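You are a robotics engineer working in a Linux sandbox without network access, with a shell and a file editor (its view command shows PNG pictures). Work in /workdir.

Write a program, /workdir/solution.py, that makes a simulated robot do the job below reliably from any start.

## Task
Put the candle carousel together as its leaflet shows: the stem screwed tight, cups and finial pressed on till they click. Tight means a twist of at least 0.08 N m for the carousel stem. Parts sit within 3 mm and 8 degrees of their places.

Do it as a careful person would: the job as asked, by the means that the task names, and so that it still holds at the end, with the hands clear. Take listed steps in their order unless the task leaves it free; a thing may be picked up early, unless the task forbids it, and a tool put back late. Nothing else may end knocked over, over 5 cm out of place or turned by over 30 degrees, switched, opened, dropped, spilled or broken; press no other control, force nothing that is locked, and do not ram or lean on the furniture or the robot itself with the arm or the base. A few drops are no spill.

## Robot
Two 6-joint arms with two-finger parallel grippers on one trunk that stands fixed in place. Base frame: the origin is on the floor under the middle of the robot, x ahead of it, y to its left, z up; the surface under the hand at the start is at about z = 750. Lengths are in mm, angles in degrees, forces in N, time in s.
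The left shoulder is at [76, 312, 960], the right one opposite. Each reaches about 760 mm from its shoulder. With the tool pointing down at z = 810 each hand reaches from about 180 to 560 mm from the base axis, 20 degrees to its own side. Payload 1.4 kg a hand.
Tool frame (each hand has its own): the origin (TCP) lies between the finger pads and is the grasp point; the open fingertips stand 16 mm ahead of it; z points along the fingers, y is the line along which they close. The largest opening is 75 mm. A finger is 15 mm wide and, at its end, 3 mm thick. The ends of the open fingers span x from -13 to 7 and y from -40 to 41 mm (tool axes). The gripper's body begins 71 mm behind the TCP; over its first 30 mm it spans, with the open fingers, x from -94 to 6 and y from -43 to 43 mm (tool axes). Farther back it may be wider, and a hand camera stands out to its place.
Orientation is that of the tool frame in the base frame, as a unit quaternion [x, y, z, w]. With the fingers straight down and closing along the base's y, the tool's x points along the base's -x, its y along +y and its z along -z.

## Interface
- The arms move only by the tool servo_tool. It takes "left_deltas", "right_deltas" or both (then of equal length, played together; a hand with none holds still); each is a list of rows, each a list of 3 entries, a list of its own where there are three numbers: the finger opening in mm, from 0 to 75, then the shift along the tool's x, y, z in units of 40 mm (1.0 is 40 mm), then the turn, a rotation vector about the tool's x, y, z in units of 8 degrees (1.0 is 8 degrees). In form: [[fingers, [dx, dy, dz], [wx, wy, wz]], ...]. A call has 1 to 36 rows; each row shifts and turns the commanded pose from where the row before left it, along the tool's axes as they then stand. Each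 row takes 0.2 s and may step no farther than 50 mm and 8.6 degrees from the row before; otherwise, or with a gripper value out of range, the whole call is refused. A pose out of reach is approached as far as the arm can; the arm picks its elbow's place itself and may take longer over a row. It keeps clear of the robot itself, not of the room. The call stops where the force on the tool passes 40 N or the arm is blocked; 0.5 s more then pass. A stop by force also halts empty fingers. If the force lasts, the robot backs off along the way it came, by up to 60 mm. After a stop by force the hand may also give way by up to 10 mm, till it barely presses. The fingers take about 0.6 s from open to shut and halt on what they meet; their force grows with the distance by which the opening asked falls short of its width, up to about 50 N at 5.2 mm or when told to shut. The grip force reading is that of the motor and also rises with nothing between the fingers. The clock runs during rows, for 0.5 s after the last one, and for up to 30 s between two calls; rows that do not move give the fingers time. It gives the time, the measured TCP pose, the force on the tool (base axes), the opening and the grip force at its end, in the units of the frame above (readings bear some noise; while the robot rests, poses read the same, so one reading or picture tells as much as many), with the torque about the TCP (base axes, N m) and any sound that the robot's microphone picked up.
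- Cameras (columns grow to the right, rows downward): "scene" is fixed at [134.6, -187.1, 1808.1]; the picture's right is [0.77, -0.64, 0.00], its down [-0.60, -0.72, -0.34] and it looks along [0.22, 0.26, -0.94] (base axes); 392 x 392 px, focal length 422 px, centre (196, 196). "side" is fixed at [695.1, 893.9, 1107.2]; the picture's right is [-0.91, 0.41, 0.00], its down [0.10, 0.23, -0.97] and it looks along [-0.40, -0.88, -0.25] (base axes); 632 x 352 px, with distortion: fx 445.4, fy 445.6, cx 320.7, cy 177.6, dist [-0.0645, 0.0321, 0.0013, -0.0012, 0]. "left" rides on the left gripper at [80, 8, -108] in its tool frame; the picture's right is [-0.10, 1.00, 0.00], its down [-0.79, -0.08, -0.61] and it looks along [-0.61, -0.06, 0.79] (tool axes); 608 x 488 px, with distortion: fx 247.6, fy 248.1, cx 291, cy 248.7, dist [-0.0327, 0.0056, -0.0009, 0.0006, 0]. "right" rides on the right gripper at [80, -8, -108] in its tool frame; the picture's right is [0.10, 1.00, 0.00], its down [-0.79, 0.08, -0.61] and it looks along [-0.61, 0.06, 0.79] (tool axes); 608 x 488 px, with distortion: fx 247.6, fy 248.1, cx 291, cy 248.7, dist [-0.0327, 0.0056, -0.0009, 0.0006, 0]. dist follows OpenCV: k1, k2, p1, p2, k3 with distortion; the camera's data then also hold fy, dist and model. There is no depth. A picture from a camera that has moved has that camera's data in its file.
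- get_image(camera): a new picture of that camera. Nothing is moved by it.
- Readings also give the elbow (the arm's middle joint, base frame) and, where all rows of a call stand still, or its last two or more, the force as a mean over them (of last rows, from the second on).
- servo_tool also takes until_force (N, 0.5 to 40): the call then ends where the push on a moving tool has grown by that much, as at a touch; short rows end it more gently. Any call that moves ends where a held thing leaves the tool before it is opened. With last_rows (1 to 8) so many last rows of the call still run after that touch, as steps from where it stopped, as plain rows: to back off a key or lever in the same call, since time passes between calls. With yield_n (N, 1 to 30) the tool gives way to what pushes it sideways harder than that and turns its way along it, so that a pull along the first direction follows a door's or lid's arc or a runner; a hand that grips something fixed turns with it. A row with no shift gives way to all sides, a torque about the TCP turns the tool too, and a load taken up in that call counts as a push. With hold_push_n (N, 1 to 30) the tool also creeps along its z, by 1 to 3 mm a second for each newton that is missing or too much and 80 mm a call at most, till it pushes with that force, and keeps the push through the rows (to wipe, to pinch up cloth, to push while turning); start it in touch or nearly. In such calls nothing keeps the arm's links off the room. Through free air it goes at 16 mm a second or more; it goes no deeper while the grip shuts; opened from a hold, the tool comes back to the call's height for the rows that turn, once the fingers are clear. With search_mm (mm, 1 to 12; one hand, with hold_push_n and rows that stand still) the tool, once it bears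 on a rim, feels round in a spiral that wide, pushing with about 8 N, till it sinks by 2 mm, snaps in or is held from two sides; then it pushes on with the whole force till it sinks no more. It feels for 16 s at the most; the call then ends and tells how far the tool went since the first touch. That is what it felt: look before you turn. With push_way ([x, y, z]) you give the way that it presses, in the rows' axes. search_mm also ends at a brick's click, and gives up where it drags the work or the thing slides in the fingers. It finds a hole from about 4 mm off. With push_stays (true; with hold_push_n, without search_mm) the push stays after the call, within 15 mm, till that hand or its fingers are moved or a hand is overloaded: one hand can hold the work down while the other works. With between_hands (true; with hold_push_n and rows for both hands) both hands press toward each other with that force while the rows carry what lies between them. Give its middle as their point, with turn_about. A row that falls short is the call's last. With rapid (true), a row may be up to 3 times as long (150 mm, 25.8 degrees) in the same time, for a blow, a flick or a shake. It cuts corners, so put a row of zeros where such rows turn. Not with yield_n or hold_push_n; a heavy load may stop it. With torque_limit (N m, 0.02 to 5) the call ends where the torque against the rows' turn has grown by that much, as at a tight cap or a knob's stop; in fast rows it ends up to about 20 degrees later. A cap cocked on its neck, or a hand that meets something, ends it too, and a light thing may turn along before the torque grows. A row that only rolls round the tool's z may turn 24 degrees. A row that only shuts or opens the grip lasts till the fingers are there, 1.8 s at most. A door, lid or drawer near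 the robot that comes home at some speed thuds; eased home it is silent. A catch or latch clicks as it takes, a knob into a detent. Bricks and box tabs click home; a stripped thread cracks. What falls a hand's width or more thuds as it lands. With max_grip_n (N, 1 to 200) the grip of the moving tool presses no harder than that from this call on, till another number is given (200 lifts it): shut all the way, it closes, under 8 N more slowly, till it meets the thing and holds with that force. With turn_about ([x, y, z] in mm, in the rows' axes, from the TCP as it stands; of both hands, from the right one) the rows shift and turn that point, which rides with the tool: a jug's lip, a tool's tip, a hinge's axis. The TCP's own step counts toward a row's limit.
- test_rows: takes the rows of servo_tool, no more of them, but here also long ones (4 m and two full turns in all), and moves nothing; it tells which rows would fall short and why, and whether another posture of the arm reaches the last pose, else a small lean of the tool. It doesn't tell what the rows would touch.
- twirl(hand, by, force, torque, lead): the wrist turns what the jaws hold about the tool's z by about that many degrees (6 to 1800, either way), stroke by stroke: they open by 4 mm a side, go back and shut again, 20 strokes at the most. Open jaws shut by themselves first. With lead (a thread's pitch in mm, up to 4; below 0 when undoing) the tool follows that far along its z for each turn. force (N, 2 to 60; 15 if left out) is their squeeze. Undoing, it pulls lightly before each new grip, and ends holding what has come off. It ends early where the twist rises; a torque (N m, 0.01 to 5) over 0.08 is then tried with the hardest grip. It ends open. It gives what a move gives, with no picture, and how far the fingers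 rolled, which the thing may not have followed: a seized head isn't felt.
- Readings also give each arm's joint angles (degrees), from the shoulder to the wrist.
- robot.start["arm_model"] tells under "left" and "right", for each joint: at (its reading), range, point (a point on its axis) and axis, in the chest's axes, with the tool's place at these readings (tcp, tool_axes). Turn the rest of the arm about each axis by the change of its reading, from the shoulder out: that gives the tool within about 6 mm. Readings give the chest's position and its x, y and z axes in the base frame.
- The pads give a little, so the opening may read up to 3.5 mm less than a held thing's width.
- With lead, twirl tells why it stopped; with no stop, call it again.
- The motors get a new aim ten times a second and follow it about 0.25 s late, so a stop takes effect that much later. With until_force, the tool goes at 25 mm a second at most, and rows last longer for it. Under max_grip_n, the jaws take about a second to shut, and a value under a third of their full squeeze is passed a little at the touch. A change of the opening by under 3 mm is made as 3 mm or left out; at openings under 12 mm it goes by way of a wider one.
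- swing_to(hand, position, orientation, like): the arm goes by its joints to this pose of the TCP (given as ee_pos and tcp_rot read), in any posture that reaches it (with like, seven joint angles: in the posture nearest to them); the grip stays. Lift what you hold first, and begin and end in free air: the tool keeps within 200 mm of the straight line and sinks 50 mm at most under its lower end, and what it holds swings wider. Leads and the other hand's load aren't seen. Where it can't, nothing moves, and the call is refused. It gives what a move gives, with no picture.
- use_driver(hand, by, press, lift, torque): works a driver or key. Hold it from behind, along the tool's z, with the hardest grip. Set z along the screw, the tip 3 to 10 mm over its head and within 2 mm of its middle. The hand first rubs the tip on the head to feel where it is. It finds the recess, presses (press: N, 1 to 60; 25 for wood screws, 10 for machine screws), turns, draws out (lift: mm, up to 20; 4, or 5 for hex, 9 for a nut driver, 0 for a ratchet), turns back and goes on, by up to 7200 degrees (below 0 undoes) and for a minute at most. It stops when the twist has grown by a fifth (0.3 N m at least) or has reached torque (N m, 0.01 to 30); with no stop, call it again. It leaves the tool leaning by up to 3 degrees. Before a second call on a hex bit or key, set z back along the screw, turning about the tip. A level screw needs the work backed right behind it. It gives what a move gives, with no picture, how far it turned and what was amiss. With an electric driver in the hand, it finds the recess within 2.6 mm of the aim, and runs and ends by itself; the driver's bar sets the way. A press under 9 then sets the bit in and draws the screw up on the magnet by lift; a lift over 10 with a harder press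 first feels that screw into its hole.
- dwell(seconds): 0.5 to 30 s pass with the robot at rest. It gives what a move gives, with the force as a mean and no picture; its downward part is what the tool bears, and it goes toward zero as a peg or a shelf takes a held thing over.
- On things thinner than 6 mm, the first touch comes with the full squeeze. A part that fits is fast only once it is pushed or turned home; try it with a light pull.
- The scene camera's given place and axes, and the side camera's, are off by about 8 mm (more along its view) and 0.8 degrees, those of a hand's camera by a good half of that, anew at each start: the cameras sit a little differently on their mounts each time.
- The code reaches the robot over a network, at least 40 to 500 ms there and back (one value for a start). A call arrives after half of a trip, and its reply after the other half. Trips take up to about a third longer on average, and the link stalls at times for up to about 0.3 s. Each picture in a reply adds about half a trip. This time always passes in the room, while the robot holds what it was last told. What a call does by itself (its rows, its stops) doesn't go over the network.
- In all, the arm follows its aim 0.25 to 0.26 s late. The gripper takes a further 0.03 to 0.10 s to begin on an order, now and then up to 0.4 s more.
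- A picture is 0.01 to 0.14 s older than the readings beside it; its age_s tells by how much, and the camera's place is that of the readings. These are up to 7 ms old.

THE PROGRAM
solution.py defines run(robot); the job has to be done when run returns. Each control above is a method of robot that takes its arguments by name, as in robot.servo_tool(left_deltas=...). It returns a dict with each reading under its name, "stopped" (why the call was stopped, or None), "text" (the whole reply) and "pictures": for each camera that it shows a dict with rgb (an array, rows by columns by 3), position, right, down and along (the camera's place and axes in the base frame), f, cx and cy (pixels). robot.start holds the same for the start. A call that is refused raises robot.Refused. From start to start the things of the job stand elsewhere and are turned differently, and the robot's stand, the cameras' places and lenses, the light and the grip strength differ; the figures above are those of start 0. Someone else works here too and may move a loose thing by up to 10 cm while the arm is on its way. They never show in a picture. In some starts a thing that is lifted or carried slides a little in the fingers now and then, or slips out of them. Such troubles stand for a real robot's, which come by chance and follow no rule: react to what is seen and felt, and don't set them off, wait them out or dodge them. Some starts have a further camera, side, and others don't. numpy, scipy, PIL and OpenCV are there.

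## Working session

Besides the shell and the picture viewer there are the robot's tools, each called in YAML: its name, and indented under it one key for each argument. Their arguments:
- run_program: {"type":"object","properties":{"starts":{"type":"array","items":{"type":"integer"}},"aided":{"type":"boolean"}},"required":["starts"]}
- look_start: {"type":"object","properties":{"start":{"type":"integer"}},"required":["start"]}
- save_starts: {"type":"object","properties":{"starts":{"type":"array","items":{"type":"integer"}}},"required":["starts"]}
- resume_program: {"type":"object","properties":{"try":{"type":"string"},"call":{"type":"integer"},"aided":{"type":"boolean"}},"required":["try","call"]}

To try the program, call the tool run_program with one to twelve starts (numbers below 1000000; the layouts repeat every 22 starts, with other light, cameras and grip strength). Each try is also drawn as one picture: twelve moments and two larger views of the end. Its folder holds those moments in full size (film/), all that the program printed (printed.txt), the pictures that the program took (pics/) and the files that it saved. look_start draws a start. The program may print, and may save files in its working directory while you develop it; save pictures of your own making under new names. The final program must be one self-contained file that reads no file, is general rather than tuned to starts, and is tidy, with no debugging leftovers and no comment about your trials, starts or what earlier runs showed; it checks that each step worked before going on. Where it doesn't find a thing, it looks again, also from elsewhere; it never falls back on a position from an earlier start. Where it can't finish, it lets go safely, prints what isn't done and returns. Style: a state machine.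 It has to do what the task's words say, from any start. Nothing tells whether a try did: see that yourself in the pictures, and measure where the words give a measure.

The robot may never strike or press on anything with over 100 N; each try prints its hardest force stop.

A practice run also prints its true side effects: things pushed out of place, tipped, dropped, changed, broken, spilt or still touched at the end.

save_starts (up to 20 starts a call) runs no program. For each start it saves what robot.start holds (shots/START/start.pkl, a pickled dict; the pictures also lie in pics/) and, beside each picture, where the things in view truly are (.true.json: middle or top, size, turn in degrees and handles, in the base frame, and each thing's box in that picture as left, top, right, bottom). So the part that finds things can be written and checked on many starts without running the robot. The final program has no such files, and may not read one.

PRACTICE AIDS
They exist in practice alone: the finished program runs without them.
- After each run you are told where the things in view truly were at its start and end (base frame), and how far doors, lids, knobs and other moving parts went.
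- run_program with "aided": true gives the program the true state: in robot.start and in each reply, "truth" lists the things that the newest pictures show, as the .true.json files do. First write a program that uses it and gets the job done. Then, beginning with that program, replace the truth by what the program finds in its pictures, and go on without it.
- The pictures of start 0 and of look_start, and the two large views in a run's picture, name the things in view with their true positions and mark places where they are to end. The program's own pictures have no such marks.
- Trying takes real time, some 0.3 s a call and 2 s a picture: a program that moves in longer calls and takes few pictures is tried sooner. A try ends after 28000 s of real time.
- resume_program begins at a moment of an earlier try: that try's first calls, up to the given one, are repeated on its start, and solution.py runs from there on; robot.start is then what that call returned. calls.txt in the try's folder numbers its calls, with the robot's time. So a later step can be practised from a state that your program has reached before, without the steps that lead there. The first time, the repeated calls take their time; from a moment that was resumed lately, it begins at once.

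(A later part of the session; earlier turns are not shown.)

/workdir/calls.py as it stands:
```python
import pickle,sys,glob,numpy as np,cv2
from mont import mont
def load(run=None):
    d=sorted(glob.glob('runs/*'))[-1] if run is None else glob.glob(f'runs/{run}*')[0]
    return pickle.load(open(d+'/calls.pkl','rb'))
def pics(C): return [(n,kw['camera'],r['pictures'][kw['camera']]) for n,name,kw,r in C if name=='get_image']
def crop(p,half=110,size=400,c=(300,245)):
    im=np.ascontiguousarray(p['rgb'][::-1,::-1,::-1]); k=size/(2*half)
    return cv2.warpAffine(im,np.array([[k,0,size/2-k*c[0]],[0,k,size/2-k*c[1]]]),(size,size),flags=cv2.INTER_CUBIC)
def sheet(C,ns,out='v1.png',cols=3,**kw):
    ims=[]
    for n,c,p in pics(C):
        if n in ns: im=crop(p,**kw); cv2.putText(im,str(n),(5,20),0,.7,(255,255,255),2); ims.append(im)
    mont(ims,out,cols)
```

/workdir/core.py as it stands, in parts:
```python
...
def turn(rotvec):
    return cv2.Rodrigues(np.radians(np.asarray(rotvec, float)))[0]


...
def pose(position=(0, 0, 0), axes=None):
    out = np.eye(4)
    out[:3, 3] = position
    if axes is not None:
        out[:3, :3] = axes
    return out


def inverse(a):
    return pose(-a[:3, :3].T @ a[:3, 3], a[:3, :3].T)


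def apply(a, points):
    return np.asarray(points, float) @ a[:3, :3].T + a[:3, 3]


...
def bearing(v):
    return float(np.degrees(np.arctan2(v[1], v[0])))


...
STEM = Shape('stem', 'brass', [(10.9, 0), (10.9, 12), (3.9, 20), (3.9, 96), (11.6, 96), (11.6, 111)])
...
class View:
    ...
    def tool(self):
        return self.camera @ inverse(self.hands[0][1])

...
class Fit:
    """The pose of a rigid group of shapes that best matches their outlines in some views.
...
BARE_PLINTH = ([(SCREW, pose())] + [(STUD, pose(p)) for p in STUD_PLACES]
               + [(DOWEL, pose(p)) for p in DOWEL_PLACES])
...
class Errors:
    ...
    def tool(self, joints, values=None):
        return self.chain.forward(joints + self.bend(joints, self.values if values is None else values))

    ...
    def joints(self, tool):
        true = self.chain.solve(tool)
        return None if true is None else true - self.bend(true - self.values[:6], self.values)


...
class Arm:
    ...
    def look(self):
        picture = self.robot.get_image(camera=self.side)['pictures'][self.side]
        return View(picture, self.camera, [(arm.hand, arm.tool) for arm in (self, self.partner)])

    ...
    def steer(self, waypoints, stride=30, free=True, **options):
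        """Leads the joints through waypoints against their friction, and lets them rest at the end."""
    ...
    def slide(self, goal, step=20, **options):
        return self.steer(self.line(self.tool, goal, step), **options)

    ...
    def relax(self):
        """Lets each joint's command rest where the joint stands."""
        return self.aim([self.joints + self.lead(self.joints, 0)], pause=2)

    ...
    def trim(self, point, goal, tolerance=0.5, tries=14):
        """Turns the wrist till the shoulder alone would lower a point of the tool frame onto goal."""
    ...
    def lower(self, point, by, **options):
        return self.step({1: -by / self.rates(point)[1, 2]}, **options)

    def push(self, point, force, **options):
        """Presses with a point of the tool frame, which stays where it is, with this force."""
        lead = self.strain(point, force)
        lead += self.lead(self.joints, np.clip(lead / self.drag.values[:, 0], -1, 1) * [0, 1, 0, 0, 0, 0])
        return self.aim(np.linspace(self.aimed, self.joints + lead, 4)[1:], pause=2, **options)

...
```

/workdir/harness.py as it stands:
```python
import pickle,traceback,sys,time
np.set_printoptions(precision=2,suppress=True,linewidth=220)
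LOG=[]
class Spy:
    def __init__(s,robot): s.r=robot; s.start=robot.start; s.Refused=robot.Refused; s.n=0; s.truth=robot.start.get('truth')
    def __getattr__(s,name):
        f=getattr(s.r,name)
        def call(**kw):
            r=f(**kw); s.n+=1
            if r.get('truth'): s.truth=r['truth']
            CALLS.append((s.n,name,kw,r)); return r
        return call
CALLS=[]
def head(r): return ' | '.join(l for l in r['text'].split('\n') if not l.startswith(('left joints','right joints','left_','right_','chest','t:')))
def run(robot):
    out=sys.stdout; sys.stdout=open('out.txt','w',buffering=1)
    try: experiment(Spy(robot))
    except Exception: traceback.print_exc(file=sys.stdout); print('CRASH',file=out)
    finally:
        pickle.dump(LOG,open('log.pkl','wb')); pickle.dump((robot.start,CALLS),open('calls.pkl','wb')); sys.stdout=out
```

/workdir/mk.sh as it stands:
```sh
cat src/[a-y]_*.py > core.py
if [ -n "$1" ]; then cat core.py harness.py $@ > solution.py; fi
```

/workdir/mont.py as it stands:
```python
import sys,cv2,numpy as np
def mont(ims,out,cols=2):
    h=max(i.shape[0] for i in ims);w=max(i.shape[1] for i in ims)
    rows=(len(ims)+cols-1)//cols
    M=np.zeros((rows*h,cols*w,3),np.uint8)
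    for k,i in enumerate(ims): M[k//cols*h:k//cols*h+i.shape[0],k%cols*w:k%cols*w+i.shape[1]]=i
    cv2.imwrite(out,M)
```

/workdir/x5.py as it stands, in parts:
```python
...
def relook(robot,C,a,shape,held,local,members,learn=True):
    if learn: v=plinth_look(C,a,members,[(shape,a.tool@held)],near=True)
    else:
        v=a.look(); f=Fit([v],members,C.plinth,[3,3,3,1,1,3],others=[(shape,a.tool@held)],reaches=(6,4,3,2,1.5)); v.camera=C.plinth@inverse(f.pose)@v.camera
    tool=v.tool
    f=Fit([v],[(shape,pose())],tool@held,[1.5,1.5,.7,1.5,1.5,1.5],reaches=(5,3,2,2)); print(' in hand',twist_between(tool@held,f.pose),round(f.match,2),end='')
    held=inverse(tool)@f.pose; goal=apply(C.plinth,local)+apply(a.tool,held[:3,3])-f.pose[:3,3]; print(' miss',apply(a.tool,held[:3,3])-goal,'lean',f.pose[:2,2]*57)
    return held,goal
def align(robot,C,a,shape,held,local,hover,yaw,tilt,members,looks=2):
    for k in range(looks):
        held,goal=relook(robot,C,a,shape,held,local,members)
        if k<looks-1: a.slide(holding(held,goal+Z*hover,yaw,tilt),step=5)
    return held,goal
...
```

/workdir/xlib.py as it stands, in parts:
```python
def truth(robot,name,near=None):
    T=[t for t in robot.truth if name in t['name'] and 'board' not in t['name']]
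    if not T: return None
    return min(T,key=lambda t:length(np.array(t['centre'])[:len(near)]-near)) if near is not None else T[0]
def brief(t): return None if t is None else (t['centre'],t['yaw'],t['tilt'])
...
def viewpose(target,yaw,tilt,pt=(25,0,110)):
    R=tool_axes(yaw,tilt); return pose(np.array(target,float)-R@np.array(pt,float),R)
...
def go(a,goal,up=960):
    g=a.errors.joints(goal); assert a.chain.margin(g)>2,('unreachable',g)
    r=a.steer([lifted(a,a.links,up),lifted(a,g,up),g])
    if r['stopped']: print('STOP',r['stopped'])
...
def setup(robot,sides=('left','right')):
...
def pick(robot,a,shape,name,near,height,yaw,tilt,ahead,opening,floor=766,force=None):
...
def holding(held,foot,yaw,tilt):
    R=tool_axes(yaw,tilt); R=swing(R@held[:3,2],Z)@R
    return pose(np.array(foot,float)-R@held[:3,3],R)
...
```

```bash
cd /workdir && tail -n +12 $(ls -d runs/* | tail -1)/out.txt
```

```text
 plinth 0.82 [ 1.77 -1.35  0.01 -0.19  0.23 -0.03]
 in hand [-1.    0.67 -0.25  0.48  0.77  0.01] 0.73 miss [-0.23  3.28 33.89] lean [ 0.12 -0.91]
 plinth 0.94 [-0.8   0.47  1.12 -0.25  0.24  0.08]
 in hand [ 0.27  0.48 -0.19  0.07 -0.03  0.  ] 0.73 miss [ 0.44 -2.28 13.67] lean [0.04 0.14]
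 plinth 0.88 [-0.28 -0.1   0.85 -0.37  0.33  0.06]
 in hand [ 0.03  0.15 -0.2  -0.21  0.02 -0.  ] 0.75 miss [ 0.51 -1.95 13.35] lean [0.02 0.38]
 trim 0.25 3 [ 1.06  1.01 13.81]
 down [-0.48 -0.15 11.14]
 in hand [ 0.08  0.14 -0.15 -0.11 -0.02 -0.  ] 0.72 miss [ 0.27 -0.51 11.24] lean [-0.29  0.07]
30 seated? | ([515.0, 103.0, 854.0], -22.0, 1) PL ([515.0, 104.0, 766.0], -95.0, 0) foot [513.11  95.85 781.49] F [-3.1, -0.9, -1.9] T [0.0, 0.01, 0.0] w 23.0 lead [ 0.04  0.18 -0.68 -0.93 -0.47 -0.  ]  
33 turned | ([513.0, 106.0, 851.0], -98.0, 1) PL ([515.0, 104.0, 766.0], -95.0, 0) foot [511.76  97.9  778.65] F [1.3, 0.8, 1.9] T [0.02, 0.07, -0.02] w 23.0 lead [-0.15  0.54  0.62  0.96 -0.15 -0.45]  
36 open | ([436.0, 128.0, 774.0], -108.0, 96) PL ([515.0, 104.0, 766.0], -95.0, 0) foot [511.98  98.21 779.18] F [0.8, 0.8, 0.6] T [0.01, 0.02, -0.02] w 44.8 lead [ 0.02  0.15 -0.08  0.03  0.28  0.02]  
   plinth 0.93 [ 0.12 -0.26  0.47  0.15  0.08  0.1 ] stem 0.07 [-1.29 -0.52  7.65 -1.57 -0.84 -0.  ]
   back [-1.34 -0.19  2.95  0.03 -0.22 -0.07] [ 0.09 -0.04  3.18  0.01 -0.56 -0.21]
42 turned | ([436.0, 128.0, 774.0], -108.0, 96) PL ([515.0, 104.0, 766.0], -95.0, 0) foot [502.16  91.01 768.14] F [2.4, 2.1, 1.2] T [-0.01, 0.05, -0.03] w 0.0 lead [-0.04  0.25 -0.01 -0.13  0.33 -0.  ]  
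45 open | ([436.0, 128.0, 774.0], -108.0, 96) PL ([515.0, 104.0, 766.0], -95.0, 0) foot [501.88  90.94 767.95] F [-0.6, -0.9, -0.2] T [0.02, 0.01, -0.01] w 44.6 lead [-0.01  0.26 -0.24  0.04  0.2  -0.03]  
   plinth 0.89 [-0.92  1.11 -0.15  0.1  -0.05  0.1 ] stem 0.02 [-0.64 -0.23  9.98 -0.25 -0.17  0.  ]
   back [ 0.65  1.51  2.39  0.09 -0.29 -0.  ] [-0.35 -0.68  1.2  -0.42  0.09 -0.19]
51 turned | ([436.0, 128.0, 774.0], -108.0, 96) PL ([515.0, 104.0, 766.0], -95.0, 0) foot [501.63  88.78 770.04] F [-0.7, -0.9, -0.4] T [-0.01, -0.01, 0.07] w 0.0 lead [-0.16  0.84 -0.84  0.56  0.05  0.09]  
54 open | ([436.0, 128.0, 774.0], -108.0, 96) PL ([515.0, 104.0, 766.0], -95.0, 0) foot [501.44  89.67 770.32] F [-0.8, -1.6, -0.3] T [0.0, 0.03, 0.0] w 44.6 lead [-0.13  0.17  0.07 -0.02  0.17  0.  ]  
   plinth 0.89 [ 0.25 -0.49 -0.01 -0.   -0.01 -0.14] stem 0.01 [ 0.17 -1.33 10.38 -0.35 -0.2  -0.  ]
   back [-0.27  0.22  1.22  0.18 -0.22 -0.17] [-0.27  0.22  1.22  0.18 -0.22 -0.17]
59 turned | ([436.0, 128.0, 774.0], -108.0, 96) PL ([515.0, 104.0, 766.0], -95.0, 0) foot [504.17  88.84 767.86] F [0.4, 1.0, 1.0] T [0.0, -0.02, 0.04] w 0.0 lead [-0.2   0.16  0.03  0.1  -0.19  0.01]  
62 open | ([436.0, 128.0, 774.0], -108.0, 96) PL ([515.0, 104.0, 766.0], -95.0, 0) foot [503.68  89.11 767.68] F [-1.8, -1.9, 0.4] T [-0.01, 0.02, -0.04] w 44.8 lead [-0.13  0.31 -0.16  0.08  0.12  0.01]  
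   plinth 0.92 [ 0.24 -0.44 -0.13  0.06 -0.06  0.04] stem 0.06 [-0.34 -0.49  9.54 -0.41 -0.22  0.  ]
   back [-1.18  1.6  -0.48 -0.17 -0.01  0.05] [-0.07 -0.64 -2.59 -0.89 -0.26 -0.44]
68 turned | ([436.0, 128.0, 774.0], -108.0, 96) PL ([515.0, 104.0, 766.0], -95.0, 0) foot [503.97  87.57 763.23] F [-3.0, -2.8, 0.1] T [0.06, 0.03, 0.0] w 0.0 lead [-0.25  0.24 -0.14  0.52 -0.12  0.19]  
71 open | ([436.0, 128.0, 774.0], -108.0, 96) PL ([515.0, 104.0, 766.0], -95.0, 0) foot [503.57  88.09 763.46] F [1.0, 1.7, 0.1] T [-0.01, 0.03, -0.01] w 44.6 lead [-0.18  0.3  -0.08  0.04  0.12 -0.02]  
   plinth 0.91 [ 0.    0.36  0.11 -0.15 -0.16 -0.2 ] stem 0.02 [ 0.3  -0.78  6.43  0.45  0.06 -0.  ]
   back [-0.17  1.   -1.11  0.19 -0.15 -0.19] [-0.02 -0.47 -1.92 -0.28 -0.13 -0.46]
79 turned | ([436.0, 128.0, 774.0], -108.0, 96) PL ([515.0, 104.0, 766.0], -95.0, 0) foot [504.78  88.55 761.11] F [-0.4, -0.1, -0.2] T [0.01, -0.01, 0.01] w 0.0 lead [-0.29 -0.11  0.59  0.1  -0.08  0.07]  
82 open | ([436.0, 128.0, 774.0], -108.0, 96) PL ([515.0, 104.0, 766.0], -95.0, 0) foot [503.81  88.95 761.06] F [-1.5, -1.7, -0.6] T [0.0, 0.02, -0.03] w 44.6 lead [-0.23  0.39 -0.31  0.15  0.1  -0.16]  
   plinth 0.93 [-0.22 -0.38 -0.34 -0.22 -0.03  0.  ] stem 0.02 [-0.33  0.72  5.34  0.97  0.14  0.  ]
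   back [-0.21  1.47 -0.97  0.15 -0.12  0.04] [-0.63 -0.24 -2.07 -0.38  0.04 -0.2 ]
88 turned | ([436.0, 128.0, 774.0], -108.0, 96) PL ([515.0, 104.0, 766.0], -95.0, 0) foot [502.72  87.67 759.13] F [-0.9, -0.8, -0.6] T [-0.02, 0.02, 0.0] w 0.0 lead [-0.4  -0.28  0.81 -0.26 -0.4  -0.04]  
91 open | ([436.0, 128.0, 774.0], -108.0, 96) PL ([515.0, 104.0, 766.0], -95.0, 0) foot [502.15  88.47 758.83] F [-2.1, -2.1, 0.3] T [0.04, 0.03, 0.01] w 44.8 lead [-0.24  0.3  -0.28  0.34  0.06 -0.16]  
   plinth 0.91 [ 0.08  0.19 -0.22 -0.24 -0.07 -0.1 ] stem 0.02 [-0.35  1.53  3.92  1.16  0.23 -0.  ]
   back [-1.75  2.04 -1.72 -0.05 -0.04 -0.2 ] [-0.9  -1.22 -4.21 -1.11 -0.15 -0.85]
99 turned | ([436.0, 128.0, 774.0], -108.0, 96) PL ([515.0, 104.0, 766.0], -95.0, 0) foot [502.18  87.08 754.32] F [-2.6, -2.8, -0.5] T [-0.02, 0.01, 0.01] w 0.0 lead [-0.51 -0.29  0.56 -0.1  -0.34 -0.25]  
102 open | ([436.0, 128.0, 774.0], -108.0, 96) PL ([515.0, 104.0, 766.0], -95.0, 0) foot [505.84  93.16 759.97] F [-3.3, -3.6, -0.8] T [0.05, -0.03, 0.01] w 44.8 lead [-0.37 -0.24  1.73 -0.29 -0.07 -0.27]  
   plinth 0.93 [-0.48 -0.07 -0.19 -0.05 -0.03  0.22] stem 0.08 [-1.82  0.75 -7.04 -0.27 -0.63 -0.  ]
   back [-1.15  3.59 -0.97 -0.18 -0.23  0.04] [ 0.14 -0.3  -3.63 -1.43 -0.45 -0.78]
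108 turned | ([436.0, 128.0, 774.0], -108.0, 96) PL ([515.0, 104.0, 766.0], -95.0, 0) foot [499.43  86.62 742.61] F [-0.2, -2.0, -0.6] T [0.02, 0.01, 0.02] w 0.0 lead [-0.56 -0.26  0.28 -0.   -0.56 -0.38]  
111 open | ([436.0, 128.0, 774.0], -108.0, 96) PL ([515.0, 104.0, 766.0], -95.0, 0) foot [498.65  87.95 742.35] F [-1.7, -1.9, 0.0] T [0.01, 0.01, 0.02] w 44.8 lead [-0.45  0.26 -0.31  0.5  -0.14 -0.22]  
   plinth 0.95 [ 0.46  0.08  0.27 -0.15 -0.1  -0.3 ] stem 0.16 [ 1.54  2.   -9.54  0.5   0.53 -0.  ]
   back [-0.87  1.58 -1.72  0.05 -0.16 -0.14] [ 0.4  -0.34 -3.12 -0.63 -0.37 -0.62]
120 turned | ([436.0, 128.0, 774.0], -108.0, 96) PL ([515.0, 104.0, 766.0], -95.0, 0) foot [504.08  89.67 741.19] F [-0.1, -0.9, 0.1] T [0.03, 0.05, -0.02] w 0.0 lead [-0.76 -0.29  0.45 -0.14 -0.67 -0.63]  
123 open | ([436.0, 128.0, 774.0], -108.0, 96) PL ([515.0, 104.0, 766.0], -95.0, 0) foot [507.11  96.08 748.42] F [-0.8, -0.3, 1.4] T [0.01, 0.02, -0.04] w 44.8 lead [-0.53  0.19  1.14  0.14 -0.26 -0.31]  
   plinth 0.93 [-0.12  0.41 -0.11 -0.2  -0.08  0.09] stem 0.17 [  1.55   1.29 -10.69  -0.95  -0.34  -0.  ]
   back [-2.11  2.96 -2.55  0.11  0.12  0.18] [ 0.39 -0.45 -4.47 -1.03 -0.44 -0.7 ]
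130 turned | ([436.0, 128.0, 774.0], -108.0, 96) PL ([515.0, 104.0, 766.0], -95.0, 0) foot [503.49  92.76 739.19] F [1.1, 0.8, 0.3] T [-0.01, 0.0, 0.02] w 0.0 lead [-0.83 -1.38  2.59 -1.35 -0.68 -0.7 ]  
133 open | ([436.0, 128.0, 774.0], -108.0, 96) PL ([515.0, 104.0, 766.0], -95.0, 0) foot [507.6  100.11 745.32] F [-2.1, -3.8, -0.5] T [0.0, -0.02, -0.02] w 44.8 lead [-0.55 -0.13  1.33  0.51 -0.3  -0.4 ]  
   plinth 0.95 [-0.01 -0.22 -0.21 -0.23 -0.17  0.  ] stem 0.12 [  2.73  -1.25 -14.29   2.13  -0.53  -0.  ]
   back [-1.3   4.02 -1.7  -0.08  0.06  0.1 ] [-0.21 -1.2  -2.9  -1.78 -0.04 -0.9 ]
139 turned | ([436.0, 128.0, 774.0], -108.0, 96) PL ([515.0, 104.0, 766.0], -95.0, 0) foot [502.12  83.96 737.94] F [-1.9, -2.5, 0.2] T [0.0, 0.0, 0.01] w 0.0 lead [-1.05 -0.94  1.73 -0.76 -0.73 -0.71]  
142 open | ([436.0, 128.0, 774.0], -108.0, 96) PL ([515.0, 104.0, 766.0], -95.0, 0) foot [504.6   89.85 744.1 ] F [-2.7, -3.6, -0.8] T [0.0, -0.01, 0.03] w 45.4 lead [-0.73  0.18  0.7   0.41 -0.47 -0.46]  
   plinth 0.96 [-0.77  0.35 -0.1  -0.29 -0.12  0.04] stem 0.09 [ -0.05  -0.37 -17.18   0.05  -0.05  -0.  ]
   back [-0.95  3.67  0.57  0.18 -0.35 -0.16] [ 0.21 -0.68 -1.67 -1.21 -0.59 -0.95]
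```

```bash
cd /workdir && cat > x7.py <<'E'
def about(p,centre,deg,dz=0):
    R=turn(Z*deg); return pose(centre+R@(p[:3,3]-centre)+Z*dz,R@p[:3,:3])
def short(robot,a,name,held,tag,o=None):
    (o or a).look(); t=truth(robot,name,apply(a.tool,held[:3,3])); p=truth(robot,'plinth')
    print(robot.n,tag,brief(t),brief(p),'foot',apply(a.tool,held[:3,3]),'lead',a.aimed-a.joints,head(a.reply),a.reply['stopped'] or '')
def experiment(robot):
    A,C=setup(robot,('right',)); a=A['right']; o=A['left']
    s=np.array(truth(robot,'stem')['centre']); tilt=45
    held=pick(robot,a,STEM,'stem',None,103.5,bearing(s-a.chain.origins[0]),tilt,2,50)
    b=bearing(C.plinth[:3,3]-a.chain.origins[0]); yaw=b+38
    go(a,holding(held,C.plinth[:3,3]+Z*28,yaw,tilt),990)
    go(o,viewpose(C.plinth[:3,3]+Z*10,-60,42,(-40,0,75)),930)
    held,goal=align(robot,C,a,STEM,held,np.zeros(3),18,yaw,tilt,BARE_PLINTH); P=held[:3,3]
    held,goal=relook(robot,C,a,STEM,held,np.zeros(3),BARE_PLINTH); P=held[:3,3]
    print('trim',a.trim(P,goal+Z*8.5,0.4),'goal',goal); short(robot,a,'stem',held,'hover',o)
    for k in range(4):
        if apply(a.tool,P)[2]-goal[2]>10: a.lower(P,apply(a.tool,P)[2]-goal[2]-5,free=False); short(robot,a,'stem',held,'lower',o)
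    a.push(P,-Z*3); short(robot,a,'stem',held,'push',o)
    a.push(P,-Z*6); short(robot,a,'stem',held,'push',o)
    a.weight=1.4-4
    for k in range(3):
        foot=apply(a.tool,P); g=a.tool
        a.steer([a.errors.joints(about(g,foot,-d)) for d in range(1,26,3)],stride=8,free=False); short(robot,a,'stem',held,'turn',o)
E
sh mk.sh xlib.py x5.py x7.py
```

```text
(no output)
```

run_program:
  starts: [3]
  aided: true

```text
start 3: the program ran to its end; ended at 138 s after 53 calls; force stops 0; side effects: cc stem is still touched; picture: runs/022_start3/film.png
truly, at the start (base frame, mm): carousel plinth middle [515.0, 104.0, 766.0], turned -95.0 degrees; carousel candle middle [422.0, 375.0, 798.0], turned 90.0 degrees; carousel candle middle [512.0, 375.0, 798.0], turned 90.0 degrees; carousel candle middle [422.0, 425.0, 798.0], turned 90.0 degrees; carousel candle middle [512.0, 425.0, 798.0], turned 90.0 degrees; wooden fir tree middle [507.0, -225.0, 795.0], turned -90.0 degrees; wooden fir tree middle [427.0, -175.0, 795.0], turned -90.0 degrees; vane wheel middle [467.0, -95.0, 776.0], turned -90.0 degrees; candle cup middle [394.0, 264.0, 780.0], turned 86.0 degrees; candle cup middle [507.0, 260.0, 780.0], turned 90.0 degrees; candle cup middle [427.0, 320.0, 780.0], turned 90.0 degrees; candle cup middle [481.0, 314.0, 780.0], turned -121.0 degrees; carousel stem middle [427.0, -225.0, 836.0], turned -90.0 degrees; finial middle [507.0, -175.0, 781.0], turned -90.0 degrees; candle board middle [467.0, 345.0, 767.0], turned 0.0 degrees; trimmings board middle [467.0, -145.0, 762.0], turned -180.0 degrees
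truly, at the end (base frame, mm): carousel plinth middle [515.0, 104.0, 766.0], turned -95.0 degrees; carousel candle middle [422.0, 375.0, 798.0], turned 90.0 degrees; carousel candle middle [512.0, 375.0, 798.0], turned 90.0 degrees; carousel candle middle [422.0, 425.0, 798.0], turned 90.0 degrees; carousel candle middle [512.0, 425.0, 798.0], turned 90.0 degrees; wooden fir tree middle [507.0, -225.0, 795.0], turned -90.0 degrees; wooden fir tree middle [427.0, -175.0, 795.0], turned -90.0 degrees; vane wheel middle [467.0, -95.0, 776.0], turned -90.0 degrees; candle cup middle [394.0, 264.0, 780.0], turned 86.0 degrees; candle cup middle [507.0, 260.0, 780.0], turned 90.0 degrees; candle cup middle [427.0, 320.0, 780.0], turned 90.0 degrees; candle cup middle [481.0, 314.0, 780.0], turned -121.0 degrees; carousel stem middle [515.0, 104.0, 851.0], turned -96.0 degrees; finial middle [507.0, -175.0, 781.0], turned -90.0 degrees; candle board middle [467.0, 345.0, 767.0], turned 0.0 degrees; candle carousel leaflet middle [760.0, 100.0, 883.0], turned -90.0 degrees
```

```bash
cd /workdir && tail -n +15 $(ls -d runs/* | tail -1)/out.txt; python - <<'E'
from calls import *
s,C=load(); ns=[n for n,c,p in pics(C) if c=='left']; sheet(C,ns[:9],half=80,size=330,c=(315,225),cols=4)
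E
```

```text
 in hand [ 0.22  0.54 -0.35 -0.14 -0.05 -0.  ] 0.69 miss [ 0.31 -0.39 21.65] lean [-0.35 -0.18]
 plinth 0.86 [0.17 0.32 0.07 0.13 0.34 0.1 ]
 in hand [ 0.04  0.31 -0.36 -0.56  0.02 -0.  ] 0.7 miss [ 0.38 -0.09 21.21] lean [-0.34  0.41]
trim 1.7842964532916765 goal [512.14  98.74 770.05]
41 hover ([515.0, 103.0, 854.0], -22.0, 1) ([515.0, 104.0, 766.0], -95.0, 0) foot [511.51  98.44 782.31] lead [-0.02 -0.29 -0.56 -1.4  -0.49 -0.1 ]  
43 lower ([514.0, 102.0, 851.0], -22.0, 1) ([515.0, 104.0, 766.0], -95.0, 0) foot [510.77  97.91 778.63] lead [-0.05  0.08 -0.69 -0.97 -0.5  -0.09]  
45 push ([514.0, 102.0, 851.0], -22.0, 1) ([515.0, 104.0, 766.0], -95.0, 0) foot [510.49  97.71 776.94] lead [ 0.01  1.94  0.02  0.91  0.41 -0.15]  
47 push ([514.0, 102.0, 851.0], -22.0, 1) ([515.0, 104.0, 766.0], -95.0, 0) foot [509.76  97.05 775.69] lead [-0.09  3.33  0.64  2.71  1.28 -0.22]  
49 turn ([515.0, 104.0, 851.0], -47.0, 1) ([515.0, 104.0, 766.0], -95.0, 0) foot [510.35  97.95 777.13] lead [ 0.16  1.29  0.8   1.62  0.83 -0.05]  
51 turn ([515.0, 104.0, 851.0], -72.0, 1) ([515.0, 104.0, 766.0], -95.0, 0) foot [510.67  99.51 777.19] lead [ 0.01  1.41  0.24  2.3   0.22 -0.1 ]  
53 turn ([515.0, 104.0, 851.0], -96.0, 1) ([515.0, 104.0, 766.0], -95.0, 0) foot [511.88 100.3  777.62] lead [ 0.01  1.57 -0.02  2.15 -0.44 -0.07]  
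```

View /workdir/v1.png

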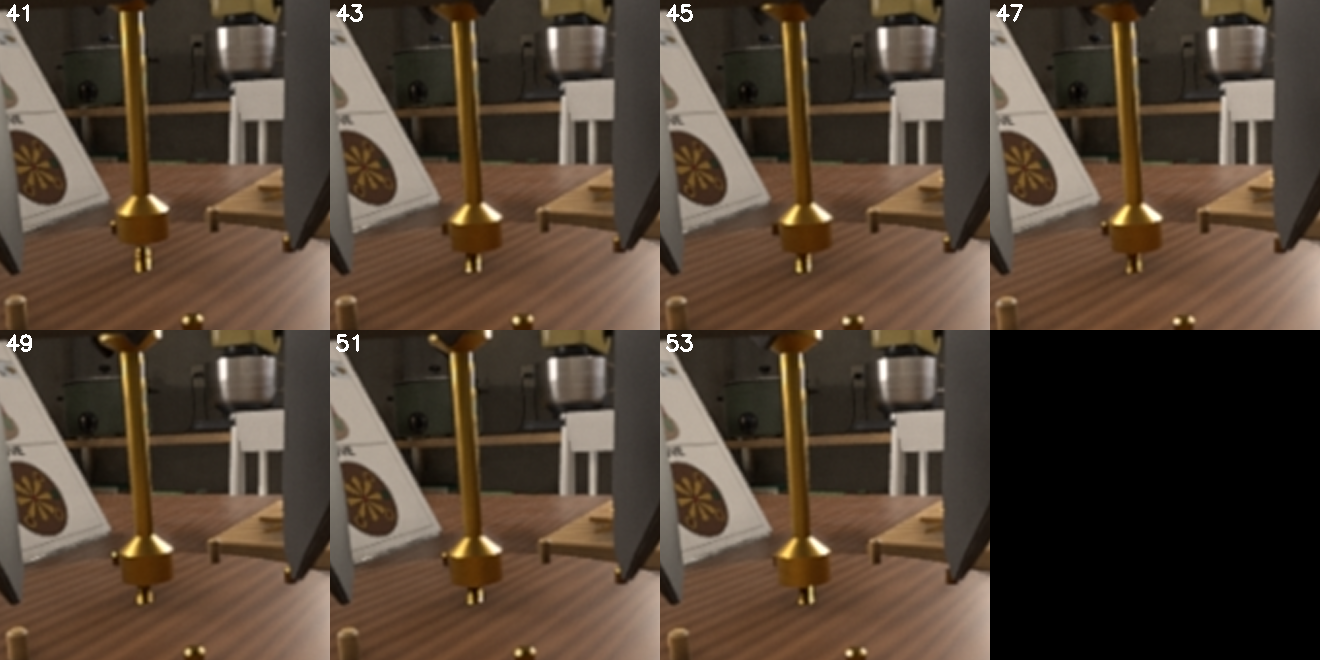

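```bash
cd /workdir && cat >> xlib.py <<'E'
def about(p,centre,deg,dz=0):
    R=turn(Z*deg); return pose(centre+R@(p[:3,3]-centre)+Z*dz,R@p[:3,:3])
def gauge(robot,C,a,part,held,local,members,tag=''):
    V=[a.look(),a.partner.look()]; ms=[]; guess=a.tool@held
    for v in V:
        f=Fit([v],members,C.plinth,[4,4,4,.7,.7,1],others=[(s,guess@l) for s,l in part],reaches=(8,6,4,3,2,1.5)); v.camera=C.plinth@inverse(f.pose)@v.camera; ms.append(f.match)
    f=Fit(V,part,V[0].tool@held,[3,3,3,1.5,1.5,1.5 if len(part)>1 else .01],others=[(s,C.plinth@l) for s,l in members],reaches=(6,4,3,2,1.5))
    held=inverse(V[0].tool)@f.pose; miss=f.pose[:3,3]-apply(C.plinth,local); goal=apply(a.tool,held[:3,3])-miss
    t=truth(robot,part[0][0].name,f.pose[:3,3]); LOG.append((robot.n,[(v.picture,v.camera) for v in V],f.pose,C.plinth))
    print(robot.n,tag,'m',np.array(ms+[f.match]),'miss',miss,'lean',f.pose[:2,2]*57,'goal',goal,brief(t),brief(truth(robot,'plinth')),head(a.reply),a.reply['stopped'] or '')
    return held,goal,miss
def land(robot,C,a,part,held,local,members,top,offset=(0,0,0),force=3):
    held,goal,miss=gauge(robot,C,a,part,held,local,members,'hover'); P=held[:3,3]
    e=a.trim(P,goal+Z*top+offset,0.4)
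    if e>0.4: print('trim',e)
    for k in range(4):
        z=apply(a.tool,P)[2]-goal[2]
        if z>top-0.5: a.lower(P,z-top+5,free=False)
    a.push(P,-Z*force)
    return gauge(robot,C,a,part,held,local,members,'landed')
E
cat > x7.py <<'E'
def experiment(robot):
    A,C=setup(robot); a=A['right']; o=A['left']
    s=np.array(truth(robot,'stem')['centre']); tilt=45
    held=pick(robot,a,STEM,'stem',None,103.5,bearing(s-a.chain.origins[0]),tilt,2,50)
    b=bearing(C.plinth[:3,3]-a.chain.origins[0]); yaw=b+38; part=[(STEM,pose())]; O=np.zeros(3)
    go(a,holding(held,C.plinth[:3,3]+Z*28,yaw,tilt),990)
    go(o,viewpose(C.plinth[:3,3]+Z*10,-40,35,(-20,0,95)),930)
    held,goal,miss=gauge(robot,C,a,part,held,O,BARE_PLINTH)
    for k in range(4):
        a.slide(holding(held,goal+Z*19,yaw,tilt),step=5)
        held,goal,miss=land(robot,C,a,part,held,O,BARE_PLINTH,10)
        if miss[2]<9: break
        a.relax()
    a.weight=1.4-4; P=held[:3,3]
    for k in range(3):
        foot=apply(a.tool,P); g=a.tool
        a.steer([a.errors.joints(about(g,foot,-d)) for d in range(1,26,3)],stride=8,free=False); gauge(robot,C,a,part,held,O,BARE_PLINTH,'turn')
E
sh mk.sh xlib.py x7.py
```

```text
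(no output)
```

run_program:
  starts: [3]
  aided: true

```text
start 3: the program ran to its end; ended at 129 s after 35 calls; force stops 0; side effects: cc stem is still touched; picture: runs/023_start3/film.png
truly, at the start (base frame, mm): carousel plinth middle [515.0, 104.0, 766.0], turned -95.0 degrees; carousel candle middle [422.0, 375.0, 798.0], turned 90.0 degrees; carousel candle middle [512.0, 375.0, 798.0], turned 90.0 degrees; carousel candle middle [422.0, 425.0, 798.0], turned 90.0 degrees; carousel candle middle [512.0, 425.0, 798.0], turned 90.0 degrees; wooden fir tree middle [507.0, -225.0, 795.0], turned -90.0 degrees; wooden fir tree middle [427.0, -175.0, 795.0], turned -90.0 degrees; vane wheel middle [467.0, -95.0, 776.0], turned -90.0 degrees; candle cup middle [394.0, 264.0, 780.0], turned 86.0 degrees; candle cup middle [507.0, 260.0, 780.0], turned 90.0 degrees; candle cup middle [427.0, 320.0, 780.0], turned 90.0 degrees; candle cup middle [481.0, 314.0, 780.0], turned -121.0 degrees; carousel stem middle [427.0, -225.0, 836.0], turned -90.0 degrees; finial middle [507.0, -175.0, 781.0], turned -90.0 degrees; candle board middle [467.0, 345.0, 767.0], turned 0.0 degrees; trimmings board middle [467.0, -145.0, 762.0], turned -180.0 degrees
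truly, at the end (base frame, mm): carousel plinth middle [515.0, 104.0, 766.0], turned -95.0 degrees; carousel candle middle [422.0, 375.0, 798.0], turned 90.0 degrees; carousel candle middle [512.0, 375.0, 798.0], turned 90.0 degrees; carousel candle middle [422.0, 425.0, 798.0], turned 90.0 degrees; carousel candle middle [512.0, 425.0, 798.0], turned 90.0 degrees; wooden fir tree middle [507.0, -225.0, 795.0], turned -90.0 degrees; wooden fir tree middle [427.0, -175.0, 795.0], turned -90.0 degrees; vane wheel middle [467.0, -95.0, 776.0], turned -90.0 degrees; candle cup middle [394.0, 264.0, 780.0], turned 86.0 degrees; candle cup middle [507.0, 260.0, 780.0], turned 90.0 degrees; candle cup middle [427.0, 320.0, 780.0], turned 90.0 degrees; candle cup middle [481.0, 314.0, 780.0], turned -121.0 degrees; carousel stem middle [519.0, 78.0, 841.0], turned -24.0 degrees; finial middle [507.0, -175.0, 781.0], turned -90.0 degrees; candle carousel leaflet middle [760.0, 100.0, 883.0], turned -90.0 degrees; candle board middle [467.0, 345.0, 767.0], turned 0.0 degrees
CRASH
```

```bash
cd /workdir && tail -n +15 $(ls -d runs/* | tail -1)/out.txt
```

```text
 in hand [-0.69  1.83 -0.15  1.25 -0.   -0.  ] 0.57 ([426.0, -227.0, 871.0], -90.0, 1)
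OUT OF REACH t: 128.1
left_ee_pos: [478.8, 132.8, 882.7]
left_tcp_rot: [0.331, 0.866, -0.113, 0.358]
left_wrist_force: [-4.4, 3.6, 8.9]
left_ft_torque: [-0.56, -0.37, -0.08]
left_width: 75.1
left_gripper_force: 0.0
left_joint angles: [18.4, 17.8, 0.0, 115.5, 4.4, 76.3, -18.1]
left_elbow: [155.1, 268.1, 1210.9]
left hand out of reach, approached as far as the arm can: row 25 (row 25: the arm would meet the other arm; short by 3.0 mm and 0.0 degrees)
right_ee_pos: [513.9, 83.5, 883.1]
right_tcp_rot: [-0.557, 0.751, 0.225, 0.273]
right_wrist_force: [2.1, -1.9, -7.2]
right_ft_torque: [0.24, 0.21, -0.03]
right_width: 23.0
right_gripper_force: 52.2
right_joint angles: [35.2, 57.2, 0.0, 47.6, 41.5, 64.3, -30.0]
right_elbow: [257.8, -161.0, 1102.8]
left joints allow a turn about the tool's z of: [0.0, -140.0]
chest position: [-0.1, -0.1, 960.0]
chest axes: [[1.0, 0.0, 0.0], [0.0, 1.0, 0.0], [0.0, 0.0, 1.0]]
Traceback (most recent call last):
  File "solution.py", line 813, in run
    try: experiment(Spy(robot))
         ~~~~~~~~~~^^^^^^^^^^^^
  File "solution.py", line 920, in experiment
    go(o,viewpose(C.plinth[:3,3]+Z*10,-40,35,(-20,0,95)),930)
    ~~^^^^^^^^^^^^^^^^^^^^^^^^^^^^^^^^^^^^^^^^^^^^^^^^^^^^^^^
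  File "solution.py", line 832, in go
    r=a.steer([lifted(a,a.links,up),lifted(a,g,up),g])
  File "solution.py", line 671, in steer
    reply = self.aim(aims + aims[-1:] * 3 + [last + slack + self.lead(last, 0)], **options)
  File "solution.py", line 651, in aim
    self.regain()
    ~~~~~~~~~~~^^
  File "solution.py", line 628, in regain
    self.read(self.robot.swing_to(hand=self.side, position=list(here[:3, 3]),
              ~~~~~~~~~~~~~~~~~~~^^^^^^^^^^^^^^^^^^^^^^^^^^^^^^^^^^^^^^^^^^^^
  File "solution.py", line 805, in call
    r=f(**kw); s.n+=1
Refused: it found no way there; nothing moved
```

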